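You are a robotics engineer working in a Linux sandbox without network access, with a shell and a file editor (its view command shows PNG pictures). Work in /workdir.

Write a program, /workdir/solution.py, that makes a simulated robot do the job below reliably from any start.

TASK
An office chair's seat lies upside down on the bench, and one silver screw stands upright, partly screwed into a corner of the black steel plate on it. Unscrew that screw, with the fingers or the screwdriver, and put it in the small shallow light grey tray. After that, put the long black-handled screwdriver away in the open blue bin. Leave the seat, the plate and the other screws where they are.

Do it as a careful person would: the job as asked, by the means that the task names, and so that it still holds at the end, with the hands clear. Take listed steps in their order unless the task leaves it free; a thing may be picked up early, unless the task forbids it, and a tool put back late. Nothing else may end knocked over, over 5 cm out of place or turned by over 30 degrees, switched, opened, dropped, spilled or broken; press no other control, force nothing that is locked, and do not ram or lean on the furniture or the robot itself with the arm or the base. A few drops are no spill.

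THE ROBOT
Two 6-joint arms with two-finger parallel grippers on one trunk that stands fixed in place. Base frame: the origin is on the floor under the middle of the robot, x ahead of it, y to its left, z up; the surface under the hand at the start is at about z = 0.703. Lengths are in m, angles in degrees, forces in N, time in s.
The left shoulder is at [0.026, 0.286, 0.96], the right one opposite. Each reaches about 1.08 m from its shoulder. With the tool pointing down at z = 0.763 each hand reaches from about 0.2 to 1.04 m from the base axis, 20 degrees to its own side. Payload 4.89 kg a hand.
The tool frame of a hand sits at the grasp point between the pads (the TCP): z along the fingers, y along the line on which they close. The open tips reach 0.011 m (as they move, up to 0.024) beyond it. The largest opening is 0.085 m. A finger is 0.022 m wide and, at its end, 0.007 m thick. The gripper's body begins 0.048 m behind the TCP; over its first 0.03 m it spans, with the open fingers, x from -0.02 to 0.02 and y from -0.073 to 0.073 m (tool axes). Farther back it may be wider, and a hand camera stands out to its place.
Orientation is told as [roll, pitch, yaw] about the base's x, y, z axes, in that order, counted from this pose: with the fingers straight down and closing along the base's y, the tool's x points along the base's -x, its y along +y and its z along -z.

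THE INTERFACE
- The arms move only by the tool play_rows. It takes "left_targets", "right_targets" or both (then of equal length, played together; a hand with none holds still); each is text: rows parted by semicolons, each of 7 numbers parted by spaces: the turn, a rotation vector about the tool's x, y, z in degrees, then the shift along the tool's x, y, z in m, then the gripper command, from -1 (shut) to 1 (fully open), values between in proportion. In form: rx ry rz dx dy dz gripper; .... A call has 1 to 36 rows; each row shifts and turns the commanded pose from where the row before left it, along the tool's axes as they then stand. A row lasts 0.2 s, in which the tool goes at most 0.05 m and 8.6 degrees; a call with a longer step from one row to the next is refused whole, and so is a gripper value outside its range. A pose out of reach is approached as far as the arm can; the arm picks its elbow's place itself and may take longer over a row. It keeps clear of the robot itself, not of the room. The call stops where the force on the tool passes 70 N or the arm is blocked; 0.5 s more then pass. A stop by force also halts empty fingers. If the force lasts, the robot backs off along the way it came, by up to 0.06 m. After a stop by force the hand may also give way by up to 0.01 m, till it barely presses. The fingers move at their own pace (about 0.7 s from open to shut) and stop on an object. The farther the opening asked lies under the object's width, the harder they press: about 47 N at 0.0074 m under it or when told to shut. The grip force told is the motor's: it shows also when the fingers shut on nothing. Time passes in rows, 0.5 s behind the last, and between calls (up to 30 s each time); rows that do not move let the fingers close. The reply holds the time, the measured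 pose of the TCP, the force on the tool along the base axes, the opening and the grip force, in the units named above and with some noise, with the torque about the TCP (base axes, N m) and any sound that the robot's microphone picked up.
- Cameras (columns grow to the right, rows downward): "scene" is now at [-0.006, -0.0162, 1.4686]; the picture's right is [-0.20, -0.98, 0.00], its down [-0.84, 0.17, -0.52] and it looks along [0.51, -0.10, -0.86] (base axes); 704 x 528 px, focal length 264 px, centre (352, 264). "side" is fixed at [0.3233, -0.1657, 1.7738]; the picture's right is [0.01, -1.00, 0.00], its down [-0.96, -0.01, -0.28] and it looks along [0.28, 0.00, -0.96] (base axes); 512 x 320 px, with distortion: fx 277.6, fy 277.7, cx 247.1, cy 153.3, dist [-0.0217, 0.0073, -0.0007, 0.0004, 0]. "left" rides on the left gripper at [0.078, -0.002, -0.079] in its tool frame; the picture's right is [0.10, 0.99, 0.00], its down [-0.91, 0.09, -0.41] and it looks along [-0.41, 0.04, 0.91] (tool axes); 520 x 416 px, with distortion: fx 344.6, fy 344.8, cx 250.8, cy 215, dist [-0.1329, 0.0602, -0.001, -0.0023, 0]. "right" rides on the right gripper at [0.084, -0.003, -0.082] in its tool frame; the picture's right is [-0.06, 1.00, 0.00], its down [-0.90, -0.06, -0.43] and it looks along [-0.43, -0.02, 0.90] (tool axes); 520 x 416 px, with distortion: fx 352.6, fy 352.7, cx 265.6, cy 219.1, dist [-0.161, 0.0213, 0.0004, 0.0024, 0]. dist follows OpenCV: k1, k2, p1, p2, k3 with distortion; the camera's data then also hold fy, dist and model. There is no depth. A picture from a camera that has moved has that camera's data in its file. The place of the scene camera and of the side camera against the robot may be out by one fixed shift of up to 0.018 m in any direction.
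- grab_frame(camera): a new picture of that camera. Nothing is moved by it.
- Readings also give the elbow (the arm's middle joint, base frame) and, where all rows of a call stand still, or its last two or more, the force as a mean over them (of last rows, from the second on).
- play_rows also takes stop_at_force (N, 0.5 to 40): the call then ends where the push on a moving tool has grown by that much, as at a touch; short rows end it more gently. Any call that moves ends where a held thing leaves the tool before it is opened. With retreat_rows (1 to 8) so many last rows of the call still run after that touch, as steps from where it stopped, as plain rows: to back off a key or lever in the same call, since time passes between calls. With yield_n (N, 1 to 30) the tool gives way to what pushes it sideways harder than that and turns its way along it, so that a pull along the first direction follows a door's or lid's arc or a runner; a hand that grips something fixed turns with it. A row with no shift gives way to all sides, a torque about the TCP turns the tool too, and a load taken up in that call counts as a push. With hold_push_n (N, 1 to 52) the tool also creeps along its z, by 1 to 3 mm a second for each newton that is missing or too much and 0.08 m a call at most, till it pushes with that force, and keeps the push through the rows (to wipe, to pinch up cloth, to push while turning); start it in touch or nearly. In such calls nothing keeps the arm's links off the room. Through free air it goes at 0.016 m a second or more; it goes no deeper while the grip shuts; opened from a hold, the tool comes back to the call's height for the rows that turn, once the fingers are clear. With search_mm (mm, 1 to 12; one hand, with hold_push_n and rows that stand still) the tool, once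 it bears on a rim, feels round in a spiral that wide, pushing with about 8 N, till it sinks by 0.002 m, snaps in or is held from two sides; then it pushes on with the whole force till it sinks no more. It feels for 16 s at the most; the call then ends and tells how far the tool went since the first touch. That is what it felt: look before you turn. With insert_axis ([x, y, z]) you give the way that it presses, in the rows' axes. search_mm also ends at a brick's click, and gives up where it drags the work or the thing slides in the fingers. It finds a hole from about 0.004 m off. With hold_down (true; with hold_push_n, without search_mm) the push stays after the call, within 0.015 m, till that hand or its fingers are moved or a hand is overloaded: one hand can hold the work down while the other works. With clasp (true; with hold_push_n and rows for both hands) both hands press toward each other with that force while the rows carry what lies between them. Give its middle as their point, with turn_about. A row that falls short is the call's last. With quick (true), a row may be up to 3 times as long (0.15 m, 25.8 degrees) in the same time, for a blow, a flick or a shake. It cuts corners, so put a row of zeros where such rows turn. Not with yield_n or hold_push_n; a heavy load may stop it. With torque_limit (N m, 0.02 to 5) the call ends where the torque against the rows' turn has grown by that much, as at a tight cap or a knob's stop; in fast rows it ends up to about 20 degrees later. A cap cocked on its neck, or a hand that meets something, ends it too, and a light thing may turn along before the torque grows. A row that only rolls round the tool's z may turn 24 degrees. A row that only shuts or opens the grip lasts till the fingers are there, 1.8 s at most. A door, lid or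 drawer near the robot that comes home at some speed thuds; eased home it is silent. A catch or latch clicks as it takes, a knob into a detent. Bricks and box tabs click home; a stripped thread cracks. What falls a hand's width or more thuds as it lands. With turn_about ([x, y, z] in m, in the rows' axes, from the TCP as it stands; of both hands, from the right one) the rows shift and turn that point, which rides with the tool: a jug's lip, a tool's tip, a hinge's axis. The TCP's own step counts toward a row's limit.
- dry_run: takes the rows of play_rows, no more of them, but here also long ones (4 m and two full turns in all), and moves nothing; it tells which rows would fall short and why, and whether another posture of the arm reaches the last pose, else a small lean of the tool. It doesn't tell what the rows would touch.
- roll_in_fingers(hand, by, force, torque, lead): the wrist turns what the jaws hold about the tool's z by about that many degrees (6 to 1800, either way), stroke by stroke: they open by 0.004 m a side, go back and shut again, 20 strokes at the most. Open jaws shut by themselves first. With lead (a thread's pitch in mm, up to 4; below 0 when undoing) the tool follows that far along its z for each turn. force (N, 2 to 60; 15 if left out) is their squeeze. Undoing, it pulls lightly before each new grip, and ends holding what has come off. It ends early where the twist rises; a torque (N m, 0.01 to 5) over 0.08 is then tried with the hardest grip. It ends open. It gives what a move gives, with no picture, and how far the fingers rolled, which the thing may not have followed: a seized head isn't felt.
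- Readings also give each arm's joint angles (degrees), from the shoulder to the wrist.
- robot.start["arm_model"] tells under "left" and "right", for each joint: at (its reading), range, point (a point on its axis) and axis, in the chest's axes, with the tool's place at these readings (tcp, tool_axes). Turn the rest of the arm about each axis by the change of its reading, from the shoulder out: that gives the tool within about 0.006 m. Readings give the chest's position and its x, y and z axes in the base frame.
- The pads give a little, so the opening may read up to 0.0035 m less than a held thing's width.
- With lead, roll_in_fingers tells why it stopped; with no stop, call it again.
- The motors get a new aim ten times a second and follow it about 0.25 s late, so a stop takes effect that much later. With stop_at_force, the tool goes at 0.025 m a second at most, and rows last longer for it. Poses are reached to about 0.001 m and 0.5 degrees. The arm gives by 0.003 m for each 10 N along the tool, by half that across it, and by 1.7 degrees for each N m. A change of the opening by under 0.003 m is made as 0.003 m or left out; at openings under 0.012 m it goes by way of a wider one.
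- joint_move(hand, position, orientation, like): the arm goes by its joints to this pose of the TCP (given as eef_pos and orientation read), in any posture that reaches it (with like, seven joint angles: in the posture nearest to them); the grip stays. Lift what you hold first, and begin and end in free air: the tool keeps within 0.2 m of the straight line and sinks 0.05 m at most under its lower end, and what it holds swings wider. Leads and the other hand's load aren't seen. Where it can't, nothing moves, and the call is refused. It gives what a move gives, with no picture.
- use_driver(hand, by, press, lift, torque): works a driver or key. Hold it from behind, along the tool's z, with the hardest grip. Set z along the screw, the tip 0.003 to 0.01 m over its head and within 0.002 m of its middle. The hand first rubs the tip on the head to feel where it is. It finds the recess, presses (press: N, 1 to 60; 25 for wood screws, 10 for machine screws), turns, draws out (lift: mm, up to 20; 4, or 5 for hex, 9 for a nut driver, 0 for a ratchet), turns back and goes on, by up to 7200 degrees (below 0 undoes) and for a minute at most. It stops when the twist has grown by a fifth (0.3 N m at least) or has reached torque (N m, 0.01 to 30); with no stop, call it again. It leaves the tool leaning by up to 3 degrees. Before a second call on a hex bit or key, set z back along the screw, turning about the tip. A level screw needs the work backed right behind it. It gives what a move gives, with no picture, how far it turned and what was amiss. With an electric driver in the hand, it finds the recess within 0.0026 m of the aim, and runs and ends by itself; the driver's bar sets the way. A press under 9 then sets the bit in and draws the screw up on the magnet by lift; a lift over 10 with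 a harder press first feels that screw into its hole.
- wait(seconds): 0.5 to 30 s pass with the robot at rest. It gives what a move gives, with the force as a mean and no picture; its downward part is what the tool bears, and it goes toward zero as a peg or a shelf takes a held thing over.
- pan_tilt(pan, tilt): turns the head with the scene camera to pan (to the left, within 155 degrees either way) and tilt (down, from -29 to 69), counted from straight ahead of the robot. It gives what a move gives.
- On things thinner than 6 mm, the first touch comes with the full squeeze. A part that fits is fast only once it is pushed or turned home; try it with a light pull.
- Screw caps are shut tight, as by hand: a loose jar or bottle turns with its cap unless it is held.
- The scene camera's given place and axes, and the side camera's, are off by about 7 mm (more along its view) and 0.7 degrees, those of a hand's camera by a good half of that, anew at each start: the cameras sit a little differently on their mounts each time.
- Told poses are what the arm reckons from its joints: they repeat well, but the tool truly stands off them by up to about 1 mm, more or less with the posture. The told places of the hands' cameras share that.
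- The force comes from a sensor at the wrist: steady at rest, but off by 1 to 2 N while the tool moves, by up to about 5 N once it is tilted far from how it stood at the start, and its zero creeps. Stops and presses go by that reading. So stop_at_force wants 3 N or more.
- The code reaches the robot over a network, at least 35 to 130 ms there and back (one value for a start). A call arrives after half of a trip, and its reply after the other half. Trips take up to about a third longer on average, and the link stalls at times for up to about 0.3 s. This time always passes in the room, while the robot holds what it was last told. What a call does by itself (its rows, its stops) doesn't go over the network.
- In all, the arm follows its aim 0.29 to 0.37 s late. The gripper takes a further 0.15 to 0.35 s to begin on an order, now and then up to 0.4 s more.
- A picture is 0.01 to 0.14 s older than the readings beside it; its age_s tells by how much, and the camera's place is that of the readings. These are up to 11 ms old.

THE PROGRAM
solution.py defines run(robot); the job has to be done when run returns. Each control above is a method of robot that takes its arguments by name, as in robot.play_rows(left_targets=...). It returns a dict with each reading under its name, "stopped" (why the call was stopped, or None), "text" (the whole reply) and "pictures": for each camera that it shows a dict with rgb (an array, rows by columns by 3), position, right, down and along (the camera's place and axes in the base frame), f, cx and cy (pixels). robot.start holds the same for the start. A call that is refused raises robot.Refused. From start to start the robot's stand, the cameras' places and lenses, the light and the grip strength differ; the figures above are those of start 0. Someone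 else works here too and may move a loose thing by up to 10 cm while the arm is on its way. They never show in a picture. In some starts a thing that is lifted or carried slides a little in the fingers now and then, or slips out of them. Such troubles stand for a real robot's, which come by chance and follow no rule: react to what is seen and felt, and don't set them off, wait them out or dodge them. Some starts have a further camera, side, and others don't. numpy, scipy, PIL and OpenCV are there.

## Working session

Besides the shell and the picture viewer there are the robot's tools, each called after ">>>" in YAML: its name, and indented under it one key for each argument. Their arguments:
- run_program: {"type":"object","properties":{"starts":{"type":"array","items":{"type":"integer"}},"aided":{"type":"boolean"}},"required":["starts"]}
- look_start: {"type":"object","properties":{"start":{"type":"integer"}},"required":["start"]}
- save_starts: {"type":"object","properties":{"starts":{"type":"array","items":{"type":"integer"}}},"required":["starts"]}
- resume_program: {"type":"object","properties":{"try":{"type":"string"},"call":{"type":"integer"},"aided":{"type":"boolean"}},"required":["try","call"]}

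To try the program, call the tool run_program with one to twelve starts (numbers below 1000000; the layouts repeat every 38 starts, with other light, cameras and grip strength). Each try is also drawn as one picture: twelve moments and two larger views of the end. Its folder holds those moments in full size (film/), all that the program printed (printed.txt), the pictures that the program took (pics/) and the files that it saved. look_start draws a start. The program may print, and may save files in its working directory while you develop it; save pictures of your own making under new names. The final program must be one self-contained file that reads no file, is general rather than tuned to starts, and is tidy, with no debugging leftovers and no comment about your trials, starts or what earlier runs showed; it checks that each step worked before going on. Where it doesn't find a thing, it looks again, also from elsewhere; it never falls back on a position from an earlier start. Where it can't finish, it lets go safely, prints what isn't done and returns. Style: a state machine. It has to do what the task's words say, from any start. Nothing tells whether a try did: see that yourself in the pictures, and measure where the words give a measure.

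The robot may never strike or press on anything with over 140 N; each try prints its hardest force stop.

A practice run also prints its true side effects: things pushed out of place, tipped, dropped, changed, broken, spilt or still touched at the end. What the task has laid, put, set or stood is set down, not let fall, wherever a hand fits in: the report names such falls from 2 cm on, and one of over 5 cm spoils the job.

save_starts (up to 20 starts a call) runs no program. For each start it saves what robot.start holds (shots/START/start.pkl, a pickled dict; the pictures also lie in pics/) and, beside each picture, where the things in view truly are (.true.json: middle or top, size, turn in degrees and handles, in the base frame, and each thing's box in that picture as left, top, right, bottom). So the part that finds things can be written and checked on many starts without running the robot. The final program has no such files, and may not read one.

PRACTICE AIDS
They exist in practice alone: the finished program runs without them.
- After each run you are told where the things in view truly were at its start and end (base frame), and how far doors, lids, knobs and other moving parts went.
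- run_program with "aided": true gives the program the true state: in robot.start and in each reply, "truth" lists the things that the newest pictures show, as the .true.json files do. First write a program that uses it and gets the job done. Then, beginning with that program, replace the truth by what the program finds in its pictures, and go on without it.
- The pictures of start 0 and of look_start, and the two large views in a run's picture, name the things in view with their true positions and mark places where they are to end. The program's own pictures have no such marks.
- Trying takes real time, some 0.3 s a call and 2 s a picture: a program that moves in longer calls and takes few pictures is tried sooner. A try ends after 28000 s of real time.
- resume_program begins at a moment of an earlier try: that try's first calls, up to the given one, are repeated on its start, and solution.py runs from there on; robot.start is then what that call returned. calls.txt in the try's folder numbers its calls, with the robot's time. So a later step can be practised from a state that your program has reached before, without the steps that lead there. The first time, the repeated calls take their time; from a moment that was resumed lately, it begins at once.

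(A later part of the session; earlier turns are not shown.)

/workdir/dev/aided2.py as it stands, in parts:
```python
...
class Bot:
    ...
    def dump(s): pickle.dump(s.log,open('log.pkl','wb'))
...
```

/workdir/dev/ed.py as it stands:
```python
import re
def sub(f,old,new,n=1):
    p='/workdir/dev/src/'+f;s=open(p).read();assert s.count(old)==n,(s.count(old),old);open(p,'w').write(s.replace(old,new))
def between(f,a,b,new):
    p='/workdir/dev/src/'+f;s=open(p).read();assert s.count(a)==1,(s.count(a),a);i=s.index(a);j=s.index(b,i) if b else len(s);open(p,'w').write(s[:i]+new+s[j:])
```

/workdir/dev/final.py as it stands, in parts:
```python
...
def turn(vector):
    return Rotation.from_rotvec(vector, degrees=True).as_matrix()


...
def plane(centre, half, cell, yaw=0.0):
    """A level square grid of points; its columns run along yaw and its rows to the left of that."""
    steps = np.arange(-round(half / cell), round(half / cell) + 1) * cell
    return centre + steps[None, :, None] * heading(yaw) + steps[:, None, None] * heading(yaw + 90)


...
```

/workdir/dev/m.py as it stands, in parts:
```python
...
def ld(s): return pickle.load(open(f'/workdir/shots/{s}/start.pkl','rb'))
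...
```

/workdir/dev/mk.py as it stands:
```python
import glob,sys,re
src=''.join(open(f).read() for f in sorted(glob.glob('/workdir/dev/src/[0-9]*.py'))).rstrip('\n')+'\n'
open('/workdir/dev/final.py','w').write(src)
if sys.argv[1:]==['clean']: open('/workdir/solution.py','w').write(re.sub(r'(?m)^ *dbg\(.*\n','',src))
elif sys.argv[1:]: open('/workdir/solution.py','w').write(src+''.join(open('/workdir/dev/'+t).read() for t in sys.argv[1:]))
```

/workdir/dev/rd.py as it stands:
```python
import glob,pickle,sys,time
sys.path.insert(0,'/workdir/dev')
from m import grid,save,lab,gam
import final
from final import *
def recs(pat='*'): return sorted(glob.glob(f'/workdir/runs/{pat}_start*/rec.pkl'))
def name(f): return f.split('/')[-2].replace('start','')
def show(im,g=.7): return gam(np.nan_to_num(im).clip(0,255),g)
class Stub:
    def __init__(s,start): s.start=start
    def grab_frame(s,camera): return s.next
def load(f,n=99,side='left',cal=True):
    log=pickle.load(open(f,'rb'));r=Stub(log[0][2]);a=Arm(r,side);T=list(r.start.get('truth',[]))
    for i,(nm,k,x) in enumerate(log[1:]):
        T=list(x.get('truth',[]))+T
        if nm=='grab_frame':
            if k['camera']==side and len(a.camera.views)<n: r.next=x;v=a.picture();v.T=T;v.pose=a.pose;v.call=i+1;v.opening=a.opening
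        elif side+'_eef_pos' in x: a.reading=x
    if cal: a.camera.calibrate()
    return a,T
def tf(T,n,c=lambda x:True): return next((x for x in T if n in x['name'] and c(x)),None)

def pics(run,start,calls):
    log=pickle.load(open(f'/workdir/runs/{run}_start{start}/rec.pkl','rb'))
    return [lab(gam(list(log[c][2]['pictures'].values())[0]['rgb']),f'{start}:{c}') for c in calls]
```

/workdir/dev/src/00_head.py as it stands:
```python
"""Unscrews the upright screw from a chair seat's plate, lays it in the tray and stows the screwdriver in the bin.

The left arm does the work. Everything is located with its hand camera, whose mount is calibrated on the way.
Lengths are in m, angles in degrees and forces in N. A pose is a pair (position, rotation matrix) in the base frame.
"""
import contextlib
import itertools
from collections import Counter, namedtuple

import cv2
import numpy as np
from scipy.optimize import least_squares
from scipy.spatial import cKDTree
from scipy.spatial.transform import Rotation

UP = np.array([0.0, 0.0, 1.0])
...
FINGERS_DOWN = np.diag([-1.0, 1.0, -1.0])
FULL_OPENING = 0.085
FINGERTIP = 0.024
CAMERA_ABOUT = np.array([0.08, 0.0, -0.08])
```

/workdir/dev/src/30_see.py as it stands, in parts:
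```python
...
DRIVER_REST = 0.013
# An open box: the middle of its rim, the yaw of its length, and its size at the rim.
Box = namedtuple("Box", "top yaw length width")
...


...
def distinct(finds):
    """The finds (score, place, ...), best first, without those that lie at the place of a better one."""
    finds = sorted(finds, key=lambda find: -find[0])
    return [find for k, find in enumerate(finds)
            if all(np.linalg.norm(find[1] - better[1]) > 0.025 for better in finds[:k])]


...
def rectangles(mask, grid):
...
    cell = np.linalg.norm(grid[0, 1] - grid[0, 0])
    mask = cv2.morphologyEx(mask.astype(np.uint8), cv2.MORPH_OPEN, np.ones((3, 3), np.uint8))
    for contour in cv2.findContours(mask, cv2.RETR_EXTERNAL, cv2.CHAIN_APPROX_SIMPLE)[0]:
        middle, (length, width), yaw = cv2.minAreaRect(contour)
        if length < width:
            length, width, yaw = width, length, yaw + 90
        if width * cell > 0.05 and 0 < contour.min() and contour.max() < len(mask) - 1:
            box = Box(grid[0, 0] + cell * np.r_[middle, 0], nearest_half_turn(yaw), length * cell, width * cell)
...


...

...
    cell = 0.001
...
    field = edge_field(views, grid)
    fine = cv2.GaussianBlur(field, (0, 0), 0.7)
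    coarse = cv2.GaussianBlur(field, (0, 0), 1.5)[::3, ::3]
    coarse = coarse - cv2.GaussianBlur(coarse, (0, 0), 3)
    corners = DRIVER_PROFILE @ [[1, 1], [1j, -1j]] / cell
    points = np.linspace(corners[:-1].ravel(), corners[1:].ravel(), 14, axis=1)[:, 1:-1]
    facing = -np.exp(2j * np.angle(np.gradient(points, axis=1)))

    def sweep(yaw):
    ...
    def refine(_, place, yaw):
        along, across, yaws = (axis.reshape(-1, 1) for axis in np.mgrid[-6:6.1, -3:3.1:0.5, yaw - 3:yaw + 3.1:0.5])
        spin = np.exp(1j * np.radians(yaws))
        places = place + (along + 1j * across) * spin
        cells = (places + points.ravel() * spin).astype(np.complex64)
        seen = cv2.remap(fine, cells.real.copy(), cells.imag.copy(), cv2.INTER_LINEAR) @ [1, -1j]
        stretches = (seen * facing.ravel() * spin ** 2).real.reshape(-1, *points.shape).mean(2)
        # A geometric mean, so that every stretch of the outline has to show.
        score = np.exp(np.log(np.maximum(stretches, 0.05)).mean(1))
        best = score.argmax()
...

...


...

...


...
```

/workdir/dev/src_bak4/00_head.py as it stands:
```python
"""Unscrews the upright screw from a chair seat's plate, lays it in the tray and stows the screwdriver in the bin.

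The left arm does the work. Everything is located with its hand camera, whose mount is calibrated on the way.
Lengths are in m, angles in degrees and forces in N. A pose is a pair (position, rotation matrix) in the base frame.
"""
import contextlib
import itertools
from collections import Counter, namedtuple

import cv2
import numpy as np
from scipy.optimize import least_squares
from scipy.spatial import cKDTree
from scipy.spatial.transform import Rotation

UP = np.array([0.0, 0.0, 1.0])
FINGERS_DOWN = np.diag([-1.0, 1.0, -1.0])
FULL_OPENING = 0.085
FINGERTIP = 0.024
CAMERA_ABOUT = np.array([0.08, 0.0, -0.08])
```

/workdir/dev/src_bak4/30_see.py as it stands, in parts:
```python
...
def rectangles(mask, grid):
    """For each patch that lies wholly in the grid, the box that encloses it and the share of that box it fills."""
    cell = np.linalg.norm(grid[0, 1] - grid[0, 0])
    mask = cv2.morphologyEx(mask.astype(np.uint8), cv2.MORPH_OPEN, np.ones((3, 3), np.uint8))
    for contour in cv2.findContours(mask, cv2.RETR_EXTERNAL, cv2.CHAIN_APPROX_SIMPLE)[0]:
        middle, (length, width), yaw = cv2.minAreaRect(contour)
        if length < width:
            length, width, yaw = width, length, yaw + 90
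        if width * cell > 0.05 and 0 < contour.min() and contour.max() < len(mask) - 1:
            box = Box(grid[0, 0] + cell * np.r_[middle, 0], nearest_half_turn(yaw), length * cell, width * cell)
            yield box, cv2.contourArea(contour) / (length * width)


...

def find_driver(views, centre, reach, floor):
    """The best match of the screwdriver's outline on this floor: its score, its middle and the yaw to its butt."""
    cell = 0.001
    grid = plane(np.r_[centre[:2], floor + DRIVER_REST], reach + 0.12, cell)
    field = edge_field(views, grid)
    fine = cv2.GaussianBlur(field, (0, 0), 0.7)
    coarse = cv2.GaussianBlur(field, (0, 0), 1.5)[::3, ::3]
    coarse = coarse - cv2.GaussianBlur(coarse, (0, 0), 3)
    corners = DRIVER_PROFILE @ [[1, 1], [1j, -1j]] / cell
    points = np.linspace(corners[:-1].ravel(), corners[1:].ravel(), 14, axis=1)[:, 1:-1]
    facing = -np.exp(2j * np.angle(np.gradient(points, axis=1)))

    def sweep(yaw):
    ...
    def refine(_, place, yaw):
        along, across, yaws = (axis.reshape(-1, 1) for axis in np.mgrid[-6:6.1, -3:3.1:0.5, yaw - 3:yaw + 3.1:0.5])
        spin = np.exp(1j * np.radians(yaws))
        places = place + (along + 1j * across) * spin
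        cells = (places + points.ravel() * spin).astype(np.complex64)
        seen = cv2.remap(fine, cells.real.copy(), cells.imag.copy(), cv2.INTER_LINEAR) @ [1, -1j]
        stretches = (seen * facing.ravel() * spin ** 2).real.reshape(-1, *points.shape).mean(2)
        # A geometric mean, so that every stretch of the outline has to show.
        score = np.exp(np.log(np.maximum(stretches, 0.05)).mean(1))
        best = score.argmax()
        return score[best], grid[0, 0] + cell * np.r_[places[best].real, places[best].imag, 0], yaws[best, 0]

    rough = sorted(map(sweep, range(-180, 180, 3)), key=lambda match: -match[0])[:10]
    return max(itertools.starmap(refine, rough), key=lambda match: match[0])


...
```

View /workdir/v/a.png

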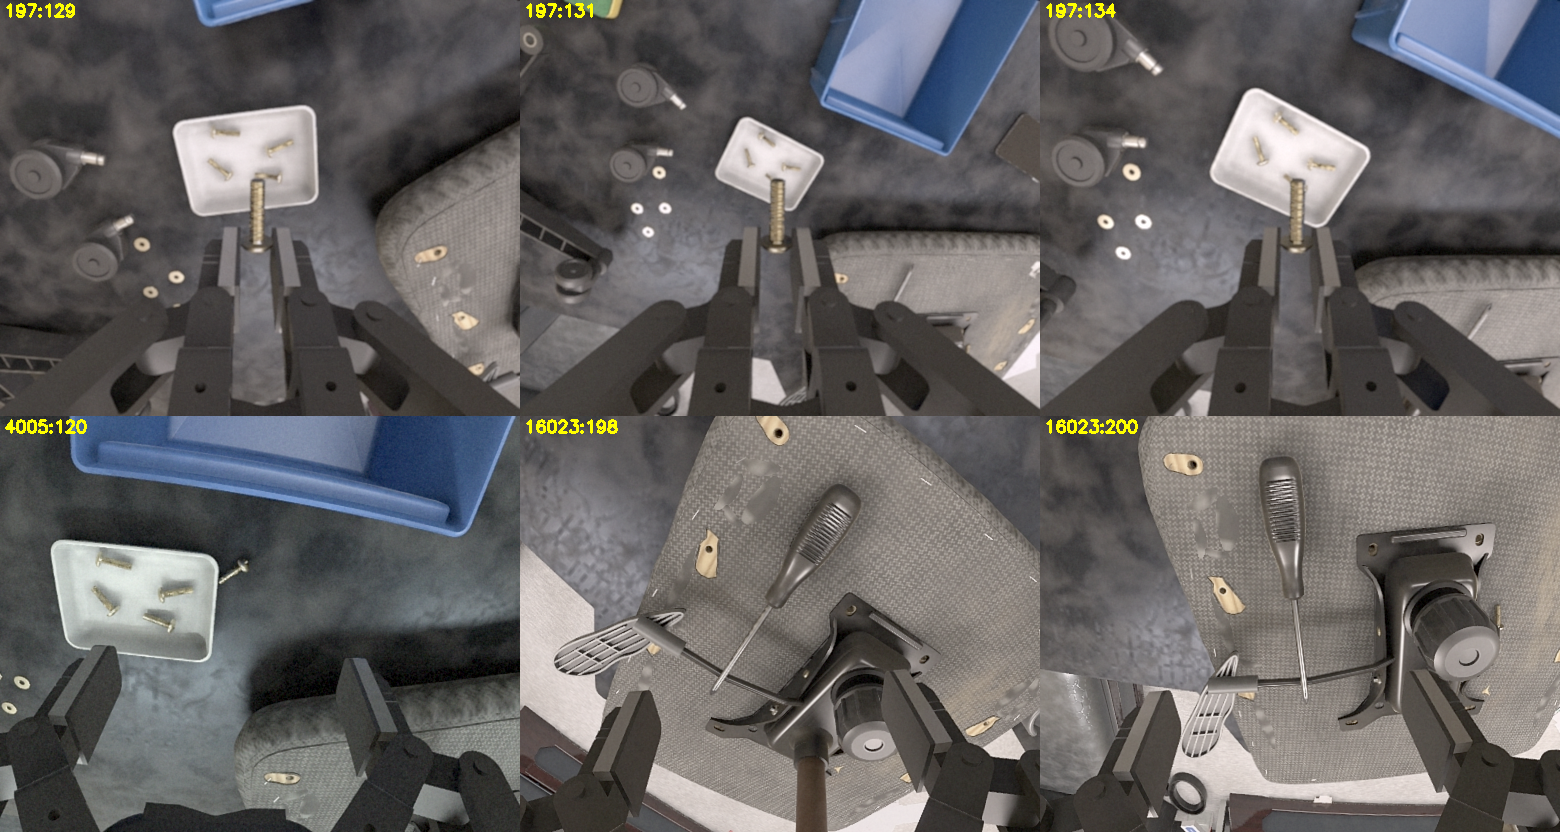

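```bash
cd /workdir/dev && rm -rf src_bak4 && cp -r src src_bak4 && cat > e.py <<'E'
from ed import *
f='30_see.py'
sub(f,'yield box, cv2.contourArea(contour) / (length * width)','yield box, cv2.contourArea(cv2.convexHull(contour)) / (length * width)')
sub(f,'the box that encloses it and the share of that box it fills.','the box round it and the share of that box that it spans.')
sub(f,'''def find_driver(views, centre, reach, floor):
    """The best match of the screwdriver's outline on this floor: its score, its middle and the yaw to its butt."""
    cell = 0.001
    grid = plane(np.r_[centre[:2], floor + DRIVER_REST], reach + 0.12, cell)
''','''def find_driver(views, centre, reach, axes=LEVEL, sweeps=range(-180, 180, 3)):
    """The best match of the screwdriver's outline in the plane that the first two axes span through the centre."""
    cell = 0.001
    grid = centre + plane(np.zeros(3), reach + 0.12, cell) @ axes.T
''')
sub(f,'''        return score[best], grid[0, 0] + cell * np.r_[places[best].real, places[best].imag, 0], yaws[best, 0]

    rough = sorted(map(sweep, range(-180, 180, 3)), key=lambda match: -match[0])[:10]
    return max(itertools.starmap(refine, rough), key=lambda match: match[0])
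''','''        middle = grid[0, 0] + cell * axes @ np.r_[places[best].real, places[best].imag, 0]
        return Driver(score[best], middle, axes @ turn(yaws[best] * UP))

    rough = sorted(map(sweep, sweeps), key=lambda match: -match[0])[:10]
    return max(itertools.starmap(refine, rough), key=lambda driver: driver.score)


def fit_leaning_driver(views, driver):
    """Improves a match by pitching it about its handle, for a screwdriver that may lean on something."""
    def pitched(pitch, rise):
        axes = driver.axes @ turn([0, pitch, 0])
        return find_driver(views, driver.middle + 0.05 * (driver.axes - axes)[:, 0] + rise * UP, 0.015, axes, (-5, 0, 5))

    for pitches, rise in ((range(-32, 33, 8), 0.012), ((-4, 0, 4), 0.005), ((-2, 0, 2), 0.002)):
        driver = max(itertools.starmap(pitched, itertools.product(pitches, (-rise, 0, rise))), key=lambda fit: fit.score)
    return driver
''')
sub(f,'''Box = namedtuple("Box", "top yaw length width")
''','''Box = namedtuple("Box", "top yaw length width")
# A match of the screwdriver: how well it fits, its middle, and its axes, of which the first points to its butt.
Driver = namedtuple("Driver", "score middle axes")
''')
sub('00_head.py','''FINGERS_DOWN =''','''LEVEL = np.eye(3)
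FINGERS_DOWN =''')
E
python e.py; python mk.py; cat > mkld.py <<'E'
from rd import *
import re
from multiprocessing import Pool
def f(c):
    cv2.setNumThreads(1)
    p=f'/workdir/runs/{c[0]}_start{c[1]}/';s=open(p+'out.txt').read();s2=s[s.index('INJECT stow'):]
    call=int(re.search(r'\[(\d+) \S+\] search \[',s2)[1]);log=pickle.load(open(p+'rec.pkl','rb'))
    n=sum(x[0]=='grab_frame' for x in log[:call+1]);a,_=load(p+'rec.pkl',n)
    T=[t for x in log[call-15:call+1] for t in x[2].get('truth',[])]
    h=re.search(r'head \[(.*?)\] (\S+) (\S+)',s);bench,seat=map(float,re.search(r'found .* (\S+) (\S+)\n',s).groups())
    v=a.camera.views[-8:];a.camera.views=v;a.camera.matches=[]
    return dict(name=c,views=v,head=np.array(h[1].split(),float),dg=float(h[3]),bench=bench,seat=seat,true=np.array(tf(T,'screwdriver')['centre']),bin=np.array(tf(T,'bin')['centre']))
with Pool(4) as p: pickle.dump(p.map(f,[('017',170),('017',180),('016',168),('016',180),('021',16023),('017',168),('017',176),('016',176)]),open('/tmp/ld.pkl','wb'))
E
python mkld.py; cat > t_ld.py <<'E'
from rd import *
from multiprocessing import Pool
D=pickle.load(open('/tmp/ld.pkl','rb'))
def f(k):
    cv2.setNumThreads(1);d=D[k];t=time.time()
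    way=np.linspace(d['head'],d['bin'],4)*[1,1,0]
    M=distinct(find_driver(d['views'],p+(z+DRIVER_REST)*UP,.2) for p in way for z in np.linspace(d['bench'],d['seat'],4))
    t1=time.time();F=[fit_leaning_driver(d['views'],m) for m in M]
    o=f"{d['name']} {d['true']} {t1-t:.0f}s {time.time()-t1:.0f}s\n  "
    for m,x in zip(M,F): o+=f"{m.score:.2f}>{x.score:.2f}"+(f"*({(x.middle-d['true']).round(3)} p{np.degrees(np.arcsin(x.axes[2,0])):.0f}) " if np.linalg.norm(x.middle-d['true'])<.05 else ' ')
    return o
with Pool(4) as p: print('\n'.join(p.map(f,range(len(D)))))
E
python t_ld.py
```

```text
('017', 170) [0.697 0.096 0.772] 37s 101s
  0.32>0.41 0.31>0.42 0.31>0.47 0.30>0.40 0.28>0.44*([-0.002 -0.001  0.004] p-24) 0.26>0.44*([-0.002 -0.001  0.003] p-24) 0.23>0.29*([-0.002 -0.001  0.005] p4) 0.22>0.24 0.20>0.22 0.19>0.21 0.18>0.21 0.15>0.15 
('017', 180) [0.755 0.057 0.777] 37s 112s
  0.35>0.43 0.33>0.43 0.30>0.49 0.28>0.47 0.24>0.27 0.23>0.39*([ 0.    -0.001 -0.001] p-28) 0.22>0.40*([ 0.001 -0.    -0.   ] p-32) 0.22>0.29 0.21>0.24 0.21>0.32*([0. 0. 0.] p-2) 0.20>0.28 0.19>0.20 0.18>0.32 
('016', 168) [0.595 0.028 0.787] 35s 95s
  0.33>0.46 0.30>0.39 0.27>0.29 0.26>0.28 0.23>0.26*([0.004 0.003 0.015] p-32) 0.22>0.24 0.21>0.24 0.21>0.23 0.21>0.24 0.18>0.36*([ 0.004 -0.001  0.002] p-38) 0.18>0.35*([ 0.004 -0.001  0.002] p-36) 
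('016', 180) [0.752 0.066 0.777] 36s 123s
  0.31>0.41 0.31>0.44 0.30>0.33 0.28>0.41 0.24>0.25*([ 0.     0.    -0.001] p16) 0.23>0.27 0.22>0.33*([ 0.001 -0.     0.005] p-30) 0.21>0.29 0.21>0.26 0.20>0.28 0.19>0.21 0.18>0.32 0.17>0.20*([-0.015  0.001 -0.026] p12) 0.14>0.21 
('021', 16023) [0.896 0.009 0.816] 39s 125s
  0.29>0.40 0.29>0.40 0.27>0.38 0.26>0.39 0.25>0.47*([-0.001  0.001  0.003] p-12) 0.22>0.29 0.22>0.32 0.21>0.24 0.20>0.28 0.20>0.22 0.18>0.25 0.18>0.27 0.17>0.18 0.16>0.24 0.10>0.13 
('017', 168) [0.603 0.227 0.716] 38s 117s
  0.33>0.45 0.29>0.43 0.29>0.30 0.27>0.30 0.23>0.27 0.21>0.23 0.21>0.24 0.17>0.19 0.17>0.22 0.17>0.19 0.17>0.19 0.16>0.22 0.16>0.24 0.16>0.17 
('017', 176) [ 0.686 -0.046  0.707] 38s 115s
  0.43>0.44*([-0.003 -0.002  0.003] p8) 0.28>0.49 0.28>0.48 0.26>0.30 0.24>0.26 0.23>0.35 0.23>0.45*([ 0.001 -0.002 -0.   ] p4) 0.23>0.28 0.22>0.26 0.21>0.25 0.20>0.23 0.20>0.28 0.18>0.28 0.15>0.25 0.15>0.16 
('016', 176) [ 0.608 -0.045  0.707] 37s 103s
  0.35>0.36*([ 0.    -0.003 -0.   ] p2) 0.29>0.35 0.28>0.49 0.27>0.48 0.25>0.33 0.24>0.27 0.23>0.25 0.21>0.24 0.20>0.24 0.20>0.22 0.19>0.23 0.17>0.24 0.15>0.17 
```

```bash
cd /workdir/dev && ls && wc -l src/* && diff -r src src_bak4
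```

```text
aided1.py
aided2.py
ba.py
cache.py
collect.py
drv.pkl
ds.py
e.py
ed.py
final.py
fs.pkl
inj.py
lib0.py
lint.py
m.py
mg.py
mk.py
mkdrv.py
mkfs.py
mkld.py
mksv.py
mounts.pkl
mv.py
nd.py
o.sh
o1
o2
plan.py
q.py
rd.py
rec.py
rp.py
solution_v020.py
src
src_bak3
src_bak4
sv.py
t1.py
t2.py
t3.py
t_all.py
t_bin.py
t_drv.py
t_ld.py
t_screw.py
tab.py
tab2.py
   22 src/00_head.py
   75 src/10_geom.py
  172 src/20_cam.py
  273 src/30_see.py
  139 src/40_arm.py
   57 src/50_plan.py
  469 src/60_job.py
 1207 total
diff -r src/00_head.py src_bak4/00_head.py
17d16
< LEVEL = np.eye(3)
diff -r src/30_see.py src_bak4/30_see.py
20,21d19
< # A match of the screwdriver: how well it fits, its middle, and its axes, of which the first points to its butt.
< Driver = namedtuple("Driver", "score middle axes")
101c99
<     """For each patch that lies wholly in the grid, the box round it and the share of that box that it spans."""
---
>     """For each patch that lies wholly in the grid, the box that encloses it and the share of that box it fills."""
110c108
<             yield box, cv2.contourArea(cv2.convexHull(contour)) / (length * width)
---
>             yield box, cv2.contourArea(contour) / (length * width)
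179,180c177,178
< def find_driver(views, centre, reach, axes=LEVEL, sweeps=range(-180, 180, 3)):
<     """The best match of the screwdriver's outline in the plane that the first two axes span through the centre."""
---
> def find_driver(views, centre, reach, floor):
>     """The best match of the screwdriver's outline on this floor: its score, its middle and the yaw to its butt."""
182c180
<     grid = centre + plane(np.zeros(3), reach + 0.12, cell) @ axes.T
---
>     grid = plane(np.r_[centre[:2], floor + DRIVER_REST], reach + 0.12, cell)
209,210c207
<         middle = grid[0, 0] + cell * axes @ np.r_[places[best].real, places[best].imag, 0]
<         return Driver(score[best], middle, axes @ turn(yaws[best] * UP))
---
>         return score[best], grid[0, 0] + cell * np.r_[places[best].real, places[best].imag, 0], yaws[best, 0]
212,224c209,210
<     rough = sorted(map(sweep, sweeps), key=lambda match: -match[0])[:10]
<     return max(itertools.starmap(refine, rough), key=lambda driver: driver.score)
< 
< 
< def fit_leaning_driver(views, driver):
<     """Improves a match by pitching it about its handle, for a screwdriver that may lean on something."""
<     def pitched(pitch, rise):
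<         axes = driver.axes @ turn([0, pitch, 0])
<         return find_driver(views, driver.middle + 0.05 * (driver.axes - axes)[:, 0] + rise * UP, 0.015, axes, (-5, 0, 5))
< 
<     for pitches, rise in ((range(-32, 33, 8), 0.012), ((-4, 0, 4), 0.005), ((-2, 0, 2), 0.002)):
<         driver = max(itertools.starmap(pitched, itertools.product(pitches, (-rise, 0, rise))), key=lambda fit: fit.score)
<     return driver
---
>     rough = sorted(map(sweep, range(-180, 180, 3)), key=lambda match: -match[0])[:10]
>     return max(itertools.starmap(refine, rough), key=lambda match: match[0])
```

```bash
cd /workdir/dev && cat src/60_job.py
```

```text
# ---------------------------------------------------------------- the job

# Overlapping views that cover the bench within the working arm's reach: (x, y, distance, yaw, lean).
SURVEY = ((0.86, 0.30, 0.48, -15, 10), (0.88, 0.12, 0.48, 15, 10), (0.89, 0.22, 0.44, 35, 8),
          (0.86, 0.16, 0.44, 65, 5), (0.80, -0.05, 0.46, 30, 0), (0.70, -0.20, 0.50, -25, 0),
          (0.55, -0.10, 0.52, 20, -10), (0.52, 0.08, 0.52, -30, -10))
SURVEY_SHIFTS = (0, -0.08, 0.08, -0.16, 0.16, -0.04, 0.04)
TRIES = len(SURVEY_SHIFTS)
PARKED = np.array([0.42, -0.58, 1.12]), attitude(45, 10)
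STROKE = 76
DRIVER_NECK = 0.005


class Job:
    """The state machine. Each state is a method that checks its own result and returns the next state."""

    def __init__(self, robot):
        self.robot = robot
        self.arm, self.idle_arm = Arm(robot, "left"), Arm(robot, "right")
        self.left_to_do = ["unscrew the screw", "put the screw in the tray", "put the screwdriver in the bin"]
        self.visits = Counter()
        self.bench = self.seat = self.tray = self.bin = None
        self.first_survey = []
        self.candidates = []
        self.head = self.diagonal = None
        self.mechanism = np.zeros((0, 4))
        self.tray_covered = None
        self.driver_in_hand = None
        self.refuge = self.after_slip = None
        self.doubted = np.zeros(3)

    def run(self):
        state = self.survey
        while state:
            self.visits[state] += 1
            if self.visits[state] > TRIES:
                break
            dbg(self, state.__name__)
            try:
                state = state()
            except Slipped:
                dbg(self, "SLIPPED")
                state = self.after_slip
            except (Hindered, self.robot.Refused):
                dbg(self, "HINDERED")
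                continue
        self.withdraw()
        print("Not done: " + "; ".join(self.left_to_do) if self.left_to_do else "The job is done.")

    # -------- helpers

    @property
    def cruise(self):
        return (BENCH_ABOUT if self.bench is None else self.bench) + 0.23

    def travel(self, pose, height=None):
        self.arm.travel(pose, height or self.cruise, self.mechanism)

    def look(self, poses):
        views = []
        for pose in poses:
            self.travel(pose)
            if not self.arm.load:
                self.arm.set_jaws(FULL_OPENING)
            views.append(self.arm.picture())
        self.arm.camera.calibrate()
        return views

    def look_over_bench(self, sideways=0.0):
        return self.look(self.arm.viewpoint(np.array([x, y + sideways, BENCH_ABOUT + 0.06]), *stance)
                         for x, y, *stance in SURVEY)

    def obstacles(self, floor, target=None):
        """Posts for all that is known to stand above this floor, apart from the target (balls)."""
        cloud = self.arm.camera.cloud
        cloud = cloud[(cloud[:, 2] > floor + 0.01) & (cloud[:, 2] < self.seat + 0.06)]
        cloud = cloud[cKDTree(cloud).query(cloud, k=[4])[0][:, 0] < 0.02]
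        if target is not None:
            cloud = cloud[cKDTree(target[:, :2]).query(cloud[:, :2])[0] > 0.028]
        boxes = [rim_posts(box) for box in (self.tray, self.bin) if box]
        return np.vstack([np.c_[cloud, np.zeros(len(cloud))], self.mechanism, *boxes])

    def free_viewpoints(self, target, distance, yaws):
        """For each yaw a view that keeps the hand, and if it can the line of sight, clear of tall things."""
        posts = np.vstack([self.mechanism, rim_posts(self.bin)])

        def openness(pose):
            sight = np.linspace(target, pose[0] + pose[1] @ CAMERA_ABOUT, 20)[4:]
            return min(clearance(np.c_[sight, np.zeros(len(sight))], posts), 0.02)

        for yaw in yaws:
            poses = (self.arm.viewpoint(target, distance + back, yaw, lean)
                     for back in (0, 0.08, 0.16) for lean in (0, 20, -20, -35))
            free = [pose for pose in poses if self.arm.room(pose, FULL_OPENING, posts) > 0.02]
            if free:
                yield max(free, key=openness)

    def grasp_pose(self, point, depth, yaw, opening, posts):
        """The roomiest reachable pose that has the point this deep between the fingers, closing across the yaw."""
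        def merit(pose):
            awkwardness = 1e-4 * tilt(pose[1]) + 1e-5 * abs(yaw_of(-pose[1][:, 0]))
            return min(self.arm.room(pose, opening, posts), 0.008) - awkwardness

        yaws = [turned for turned in nearest_half_turn(yaw) + np.array([0, -180, 180]) if abs(turned) < 120]
        attitudes = itertools.starmap(attitude, itertools.product(yaws, (0, -15, 15, 30), range(-30, 31, 10)))
        return max((self.arm.within_reach((point - depth * axes[:, 2], axes), point) for axes in attitudes), key=merit)

    def before_column(self, place):
        """Whether the place is nearer than the gas column, behind which the chair's own lever looks like a tool."""
        return place[0] < self.mechanism[:, 0].max()

    def first_doubt(self, place):
        """A last look can cast doubt on a measured place once; if measuring anew gives the same place, that stands."""
        doubted, self.doubted = self.doubted, place
        return np.linalg.norm(place - doubted) > 0.004

    def locate_tray(self):
        """Looks for the tray where it last was, then from farther off, then all over. Returns the view of it."""
        for distance, yaw in ((0.3, -20), (0.45, 15), (0.3, 15), (None, None), (0.3, -40)):
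            if distance:
                views = self.look([self.arm.viewpoint(self.tray.top, distance, yaw)])
            else:
                views = self.look_over_bench()
            tray = find_tray(views, self.tray.top, 0.22 if distance else 0.5, self.bench)
            self.tray = tray or self.tray
            dbg(self, "tray", tray)
            if tray and distance == 0.3:
                return views[0]
        return None

    def views_into_bin(self):
        """Three pictures from over the bin's opening, from where its rim is its outline."""
        poses = []
        for along, across, yaw in ((-0.06, 0.04, 0), (0.05, 0.035, 20), (0, -0.04, -20)):
            eye = self.bin.top + turn(self.bin.yaw * UP) @ [along, across, 0.31]
            axes = attitude(self.bin.yaw + yaw, -22 - np.degrees(along / 0.31))
            poses.append(self.arm.within_reach((eye - axes @ CAMERA_ABOUT, axes), eye))
        return self.look(poses)

    def fit_bin(self, views, spread, searches):
        return fit_box(views, blueness, self.bin, spread, searches, (1 - BIN_LIP) * (self.bin.top[2] - self.bench))

    def withdraw(self):
        """Sets down whatever is still held, near where it came from, and lifts the hand clear."""
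        arm = self.arm
        with contextlib.suppress(Slipped, Hindered, self.robot.Refused):
            if arm.load:
                self.travel(raised(self.refuge, 0.04))
                arm.feel(raised(self.refuge, -0.03), force=4)
        with contextlib.suppress(Hindered, self.robot.Refused):
            arm.release()
            arm.move(arm.within_reach(raised(arm.aim, max(0, self.cruise - arm.height))), careful=True)

    # -------- states: the screw

    def survey(self):
        """Finds the levels of bench and seat, the tray, the bin and what may be the upright screw."""
        self.idle_arm.travel(PARKED, self.cruise, self.mechanism)
        views = self.look_over_bench(SURVEY_SHIFTS[self.visits[self.survey] - 1])
        self.first_survey = self.first_survey or views
        camera = self.arm.camera
        self.seat = densest_level(camera.cloud, BENCH_ABOUT + 0.04, BENCH_ABOUT + 0.15)
        if not self.seat:
            return self.survey
        # A plain bench may show too few features to be measured, while the seat's fabric shows many.
        under_seat = self.seat - SEAT_THICKNESS
        self.bench = densest_level(camera.cloud, under_seat - 0.015, under_seat + 0.015) or under_seat
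        self.tray = find_tray(views, BENCH_MIDDLE, 0.5, self.bench) or self.tray
        self.bin = find_bin(views, BENCH_MIDDLE, 0.5, self.bench) or self.bin
        found = find_upright_screws(camera.views, camera.cloud, self.seat)
        self.candidates = [head for score, head in found if score > 1.3][:2]
        dbg(self, "found", found[:2], self.tray, self.bin, self.bench, self.seat)
        return self.note_tray if self.candidates and self.tray and self.bin else self.survey

    def note_tray(self):
        """Notes what the tray holds before the screw is added."""
        view = self.locate_tray()
        if not view:
            return self.survey
        self.tray_covered = tray_contents(view, self.tray)[1]
        return self.locate_screw

    def locate_screw(self):
        """Confirms a candidate from close by and measures its head."""
        if not self.candidates:
            return self.recover_screw if self.visits[self.recover_screw] else self.survey
        arm, head = self.arm, self.candidates.pop(0)
        diagonal = plate_diagonal(arm.camera.views, head, self.seat)
        self.travel(arm.viewpoint(head, 0.36, diagonal - 20, 10))
        arm.set_jaws(0.022)
        views = []
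        for yaw, lean, distance in ((-20, 0, 0.15), (0, 20, 0.065), (30, 0, 0.065), (-35, 0, 0.065)):
            axes = attitude(diagonal + yaw, lean)
            arm.move(arm.within_reach((head - distance * axes[:, 2], axes), head), careful=True)
            views.append(arm.picture())
            diagonal = plate_diagonal(views, head, self.seat)
        arm.camera.calibrate()
        self.head, seen = fit_screw_head(views, head)
        dbg(self, "head", self.head, seen, diagonal)
        if seen < 0.55:
            return self.locate_screw
        self.diagonal = diagonal
        # Housing and knob stand on the corner's diagonal, and the gas column farther on to one side of it.
        parts = ((0.072, 0, 0.02, 0.055), (0.072, 0, 0.095, 0.03), (0.147, -25, 0.45, 0.03), (0.147, 25, 0.45, 0.03))
        self.mechanism = np.array([(*self.head + reach * heading(diagonal + yaw) + rise * UP, radius)
                                   for reach, yaw, rise, radius in parts])
        self.refuge = self.head - 0.07 * heading(diagonal - 35) + 0.02 * UP, attitude(diagonal, 15)
        return self.unscrew

    def unscrew(self):
        """Turns the head stroke by stroke between the fingertips until a light pull lifts the screw."""
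        arm = self.arm

        def at_head(side):
            return arm.within_reach((self.head + 0.0175 * UP, attitude(self.diagonal + side * STROKE / 2)), self.head)

        arm.move(raised(at_head(-1), 0.02), careful=True)
        blocked = arm.feel(at_head(-1), force=5, stride=0.005)
        for stroke in range(0 if blocked else 50):
            arm.set_jaws(0.010 if stroke < 20 else 0.0)
            if abs(arm.opening - 2 * HEAD_RADIUS) > 0.0025:
                break
            position, axes = at_head(1)
            arm.feel((np.r_[position[:2], arm.height + THREAD_PITCH * STROKE / 360], axes))
            dbg(self, " turned", arm.opening, arm.reading[arm.side + "_ft_force"])
            before = arm.height
            arm.feel(raised(arm.aim, 0.003))
            if arm.height - before > 0.002 and arm.grips():
                return self.lift_screw(self.head + 0.003 * UP, self.head - (SCREW_LENGTH - 0.003 - HEAD_DOME) * UP)
            arm.feel(raised(arm.aim, -0.003))
            arm.set_jaws(0.022)
            if stroke < 20:
                self.head = self.head + THREAD_PITCH * STROKE / 360 * UP
            arm.feel(at_head(-1))
        arm.set_jaws(0.022)
        arm.move(raised(arm.aim, 0.04))
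        self.candidates = [self.head]
        return self.locate_screw

    def lift_screw(self, head, tip):
        arm = self.arm
        ends = np.array([(*head, HEAD_RADIUS), (*tip + 0.003 * unit(head - tip), 0.003)])
        arm.load, self.after_slip = [placed(ends, inverse(arm.pose))], self.check_screw
        if arm.feel(raised(arm.aim, 0.03), force=8, stride=0.005):
            arm.release()
            return self.locate_screw
        self.left_to_do = self.left_to_do[-2:]
        return self.lay_screw

    def laying_pose(self, grid, covered):
        """The pose that stands the screw on the tray's floor so that it comes to lie farthest from everything else."""
        arm, options = self.arm, []
        free = (~covered & (depth_inside(self.tray, grid) > 0.008)).astype(np.uint8)
        space = 0.001 * cv2.distanceTransform(free, cv2.DIST_L2, 5)
        posts = np.vstack([self.mechanism, rim_posts(self.bin), rim_posts(self.tray)])
        upright = abs(unit(arm.load[0][1, :3] - arm.load[0][0, :3])[2]) > 0.7
        for yaw, lean in itertools.product(self.tray.yaw + np.arange(-60, 61, 15), (25, 18) if upright else (0,)):
            axes = attitude(yaw, lean)
            axes = arm.within_reach((self.tray.top + 0.04 * UP, axes))[1]
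            screw = placed(arm.load[0], (np.zeros(3), axes))
            balls = np.vstack([screw, placed(hand_balls(arm.opening + 0.008), (np.zeros(3), axes))])
            undersides = balls[:, 2] - balls[:, 3]
            lying = screw[1, :3] + np.outer(np.linspace(0, SCREW_LENGTH, 5), heading(yaw_of(screw[0] - screw[1])))
            footprint = np.vstack([lying, balls[undersides < undersides.min() + 0.008, :3]]) - lying[2]
            shifts = np.round(footprint @ turn(self.tray.yaw * UP) / -0.001).astype(int)[:, :2]
            score = np.min([np.roll(space, shift, (1, 0)) for shift in shifts], axis=0)
            score -= 0.05 * np.linalg.norm((grid - self.tray.top)[..., :2], axis=-1)
            cell = np.unravel_index(score.argmax(), score.shape)
            pose = np.r_[(grid[cell] - lying[2])[:2], self.tray.top[2] - TRAY_DEPTH - undersides.min()], axes
            merit = score[cell] + min(arm.room(pose, arm.opening, posts), 0.008) - 2e-4 * abs(tilt(axes) - 25 * upright)
            options.append((merit, pose))
        dbg(self, "laying", max(options, key=lambda option: option[0])[0], covered.sum())
        return max(options, key=lambda option: option[0])[1]

    def lay_screw(self):
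        """Lowers the screw until it touches the tray's floor, and lets it lie down there."""
        arm = self.arm
        view = self.locate_tray()
        if not view:
            return self.lay_screw
        grid, self.tray_covered = tray_contents(view, self.tray)
        pose = self.laying_pose(grid, self.tray_covered)
        self.travel(raised(pose, 0.025), pose[0][2] + 0.1)
        now, seen = fit_box([arm.picture()], whiteness, self.tray,
                            (0.02, 0.02, 0.002, 10, 0.001, 0.001), (0.012, 0.005))
        dbg(self, "hover", now.top - self.tray.top, seen)
        if (seen < 0.5 or np.linalg.norm(now.top - self.tray.top) > 0.007) and self.first_doubt(self.tray.top):
            return self.lay_screw
        arm.move(raised(pose, 0.012), careful=True)
        if arm.feel(raised(pose, -0.003), force=3, stride=0.001) and arm.height > pose[0][2] + 0.004:
            arm.feel(pose, force=4, stride=0.001)
        dbg(self, "touch", arm.height - pose[0][2], arm.reading[arm.side + "_orientation"])
        arm.release()
        arm.feel(raised(arm.aim, 0.04), force=8)
        return self.check_screw

    def check_screw(self):
        """Checks that the tray holds one more screw than before."""
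        view = self.locate_tray()
        if not view:
            return self.check_screw
        covered = tray_contents(view, self.tray)[1]
        new = covered & ~cv2.dilate(self.tray_covered.astype(np.uint8), np.ones((5, 5), np.uint8)).astype(bool)
        dbg(self, "new", new.sum(), covered.sum(), self.tray_covered.sum())
        if new.sum() < 70 or covered.sum() < self.tray_covered.sum() + 30:
            return self.recover_screw
        self.left_to_do = self.left_to_do[-1:]
        return self.measure_bin

    def recover_screw(self):
        """Finds the fallen screw by what has changed on the bench, and picks it up by its head."""
        arm = self.arm
        places = find_fallen_screws(list(zip(self.first_survey, self.look_over_bench())), (self.bench, self.seat))
        outside = [place for place in places if depth_inside(self.tray, place) < 0]
        for place in outside[:3]:
            views = self.look(self.free_viewpoints(place, 0.26, (60, -50, 5)))
            ends = views and fit_fallen_screw(views, place)
            dbg(self, "fallen", place, ends)
            if ends:
                break
        else:
            if len(outside) < len(places):
                self.left_to_do = self.left_to_do[-1:]
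                return self.measure_bin
            # With nothing changed, the screw may have fallen back into its hole.
            self.candidates = [self.head]
            return self.locate_screw
        head, tip = ends
        posts = self.obstacles(head[2] - 0.004, np.array(ends))
        # The pads are wider than the head, so each try puts their spare width on the other side of it.
        point = head + 0.005 * (-1) ** self.visits[self.recover_screw] * unit(tip - head) * [1, 1, 0]
        pose = self.grasp_pose(point, FINGERTIP - 0.003, yaw_of(tip - head), 0.024, posts)
        arm.set_jaws(0.024)
        self.travel(raised(pose, 0.02))
        if arm.feel(raised(pose, -0.007), force=4, stride=0.001):
            arm.move(raised(arm.aim, 0.0025))
        arm.set_jaws(0.008)
        dbg(self, "regrip", arm.opening, arm.height - pose[0][2], arm.reading[arm.side + "_orientation"])
        if abs(arm.opening - 2 * HEAD_RADIUS) > 0.003:
            arm.set_jaws(0.024)
            return self.recover_screw
        self.refuge = pose
        return self.lift_screw(head, tip)

    # -------- states: the screwdriver

    def measure_bin(self):
        """Measures the bin's rim, since hand and screwdriver only just fit in."""
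        views = self.views_into_bin()
        expected = self.bin
        rough = find_bin(views, expected.top, 0.28, self.bench)
        self.bin = rough or find_bin(self.look_over_bench(), BENCH_MIDDLE, 0.5, self.bench) or expected
        if not rough or np.linalg.norm((rough.top - expected.top)[:2]) > 0.02:
            dbg(self, "bin moved", rough)
            return self.measure_bin
        self.bin = self.fit_bin(views, (0.03, 0.03, 0.02, 15, 0.03, 0.03), (0.025, 0.01))[0]
        self.bin, seen = self.fit_bin(views, (0.03, 0.03, 0.02, 15, 0.03, 0.03), (0.004,))
        dbg(self, "bin", self.bin, seen)
        if seen < 0.8:
            return self.measure_bin
        return self.stow_driver if self.arm.load else self.search_driver

    def search_driver(self):
        """Collects likely places of the screwdriver: from the survey, and later anew all the way from seat to bin."""
        views = self.first_survey
        areas = [(self.head, 0.2, self.seat), (self.head - 0.1 * heading(self.diagonal), 0.13, self.seat)]
        if self.visits[self.search_driver] > 1:
            way = np.linspace(self.head, self.bin.top, 4) * [1, 1, 0] + self.bench * UP
            aside = [0, SURVEY_SHIFTS[self.visits[self.search_driver] - 2], 0]
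            views = self.look(pose for place in way for pose in self.free_viewpoints(place + aside, 0.45, (-70, 70)))
            areas += [(place, 0.2, self.bench) for place in way[1:]]
        matches = distinct(find_driver(views, *area) for area in areas)
        dbg(self, "search", matches)
        self.candidates = [(middle, yaw) for _, middle, yaw in matches if self.before_column(middle)]
        return self.grasp_driver

    def grasp_driver(self):
        """Confirms a candidate from close by and takes it by its thin neck, so that the hand fits into the bin."""
        arm = self.arm
        for middle, yaw in self.candidates:
            floor = middle[2] - DRIVER_REST
            views = self.look(self.free_viewpoints(middle, 0.31, nearest_half_turn(yaw) + np.array([-30, 40, 0])))
            if len(views) < 2:
                continue
            score, middle, yaw = find_driver(views, middle, 0.12, floor)
            dbg(self, "driver", score, middle, yaw)
            if score > 0.33 and self.before_column(middle):
                break
        else:
            return self.search_driver
        self.candidates = [(middle, yaw)]
        lying = middle, turn(yaw * UP)
        posts = self.obstacles(floor, placed(DRIVER_BALLS, lying))
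        pose = self.grasp_pose(middle + DRIVER_NECK * heading(yaw), 0.015, yaw, 0.04, posts)
        arm.set_jaws(0.04)
        self.travel(arm.within_reach(raised(pose, 0.07)))
        _, now, yaw_now = find_driver([arm.picture()], middle, 0.03, floor)
        dbg(self, "hover", _, now - middle, yaw_now - yaw)
        along, across, _ = np.abs((now - middle) @ lying[1])
        if (along > 0.012 or across > 0.005 or heading(yaw) @ heading(yaw_now) < 0.99) and self.first_doubt(middle):
            return self.grasp_driver
        if arm.feel(raised(pose, 0.03), pose, force=5):
            arm.move(raised(arm.aim, 0.002))
            if arm.height > pose[0][2] + 0.007:
                return self.grasp_driver
        arm.set_jaws(0.0)
        dbg(self, "grip", arm.opening, arm.pose[0] - pose[0], arm.reading[arm.side + "_orientation"])
        if not 0.012 < arm.opening < 0.025:
            arm.set_jaws(0.045)
            return self.grasp_driver
        position, axes = arm.pose
        axis = unit(heading(yaw) @ axes * [1, 0, 1])
        side = unit(np.cross(axis, UP))
        self.driver_in_hand = (middle - position) @ axes * [1, 0, 1], np.c_[axis, side, np.cross(axis, side)]
        balls = placed(DRIVER_BALLS + [0, 0, 0, 0.002], self.driver_in_hand)
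        arm.load, self.refuge, self.after_slip = [balls[:3], balls[2:]], pose, self.check_driver
        arm.feel(raised(arm.aim, 0.03), force=10)
        return self.stow_driver

    def stow_driver(self):
        """Lowers the screwdriver until it lies on the bin's floor, and leaves the way it came."""
        arm = self.arm
        path = plan_insertion(self.bin, self.bench, self.driver_in_hand, arm.opening)
        self.travel(arm.within_reach(raised(path[0], 0.06)), self.cruise + 0.03)
        now, seen = self.fit_bin([arm.picture()], (0.02, 0.02, 1e-4, 10, 1e-4, 1e-4), (0.012, 0.004))
        dbg(self, "hover", now.top - self.bin.top, now.yaw - self.bin.yaw, seen)
        moved = seen < 0.7 or np.linalg.norm(now.top - self.bin.top) > 0.004 or abs(now.yaw - self.bin.yaw) > 2
        if moved and self.first_doubt(self.bin.top):
            return self.measure_bin
        path.append(raised(path[-1], -0.012))
        resting = path[-1][0][2] + 0.006

        def onward():
            return [pose for pose in path if pose[0][2] < arm.height - 0.002]

        def way_out():
            return [pose for pose in path[::-1] if pose[0][2] > arm.height + 0.004]

        arm.feel(*path, force=4)
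        dbg(self, "first touch", arm.height - resting)
        if 0.004 < arm.height - resting < 0.07:
            # A handle that has sagged in the fingers lands first; a firmer push levels it.
            arm.feel(*onward(), force=14, stride=0.003)
            dbg(self, "second touch", arm.height - resting)
        if arm.height - resting > (0.015 if self.visits[self.stow_driver] < 3 else 0.035):
            arm.feel(*way_out(), force=10)
            return self.measure_bin
        arm.release()
        for force in (6, 12):
            if not arm.feel(*way_out(), force=force):
                break
        return self.check_driver

    def check_driver(self):
        """Checks that the screwdriver lies on the bin's floor."""
        views = self.views_into_bin()
        self.bin = find_bin(views, self.bin.top, 0.28, self.bench) or self.bin
        grid = plane(np.r_[self.bin.top[:2], self.bench + 0.02], 0.15, 0.002)
        blue = fused([blueness(view.colours(grid)) for view in views], 0.5)[depth_inside(self.bin, grid) > 0.012]
        dbg(self, "in bin", np.sum(blue < 0.4 * np.nanmedian(blue)) * 0.002 ** 2)
        if np.sum(blue < 0.4 * np.nanmedian(blue)) * 0.002 ** 2 < 0.001:
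            return self.measure_bin
        self.left_to_do = []
        return None


def run(robot):
    Job(robot).run()
```

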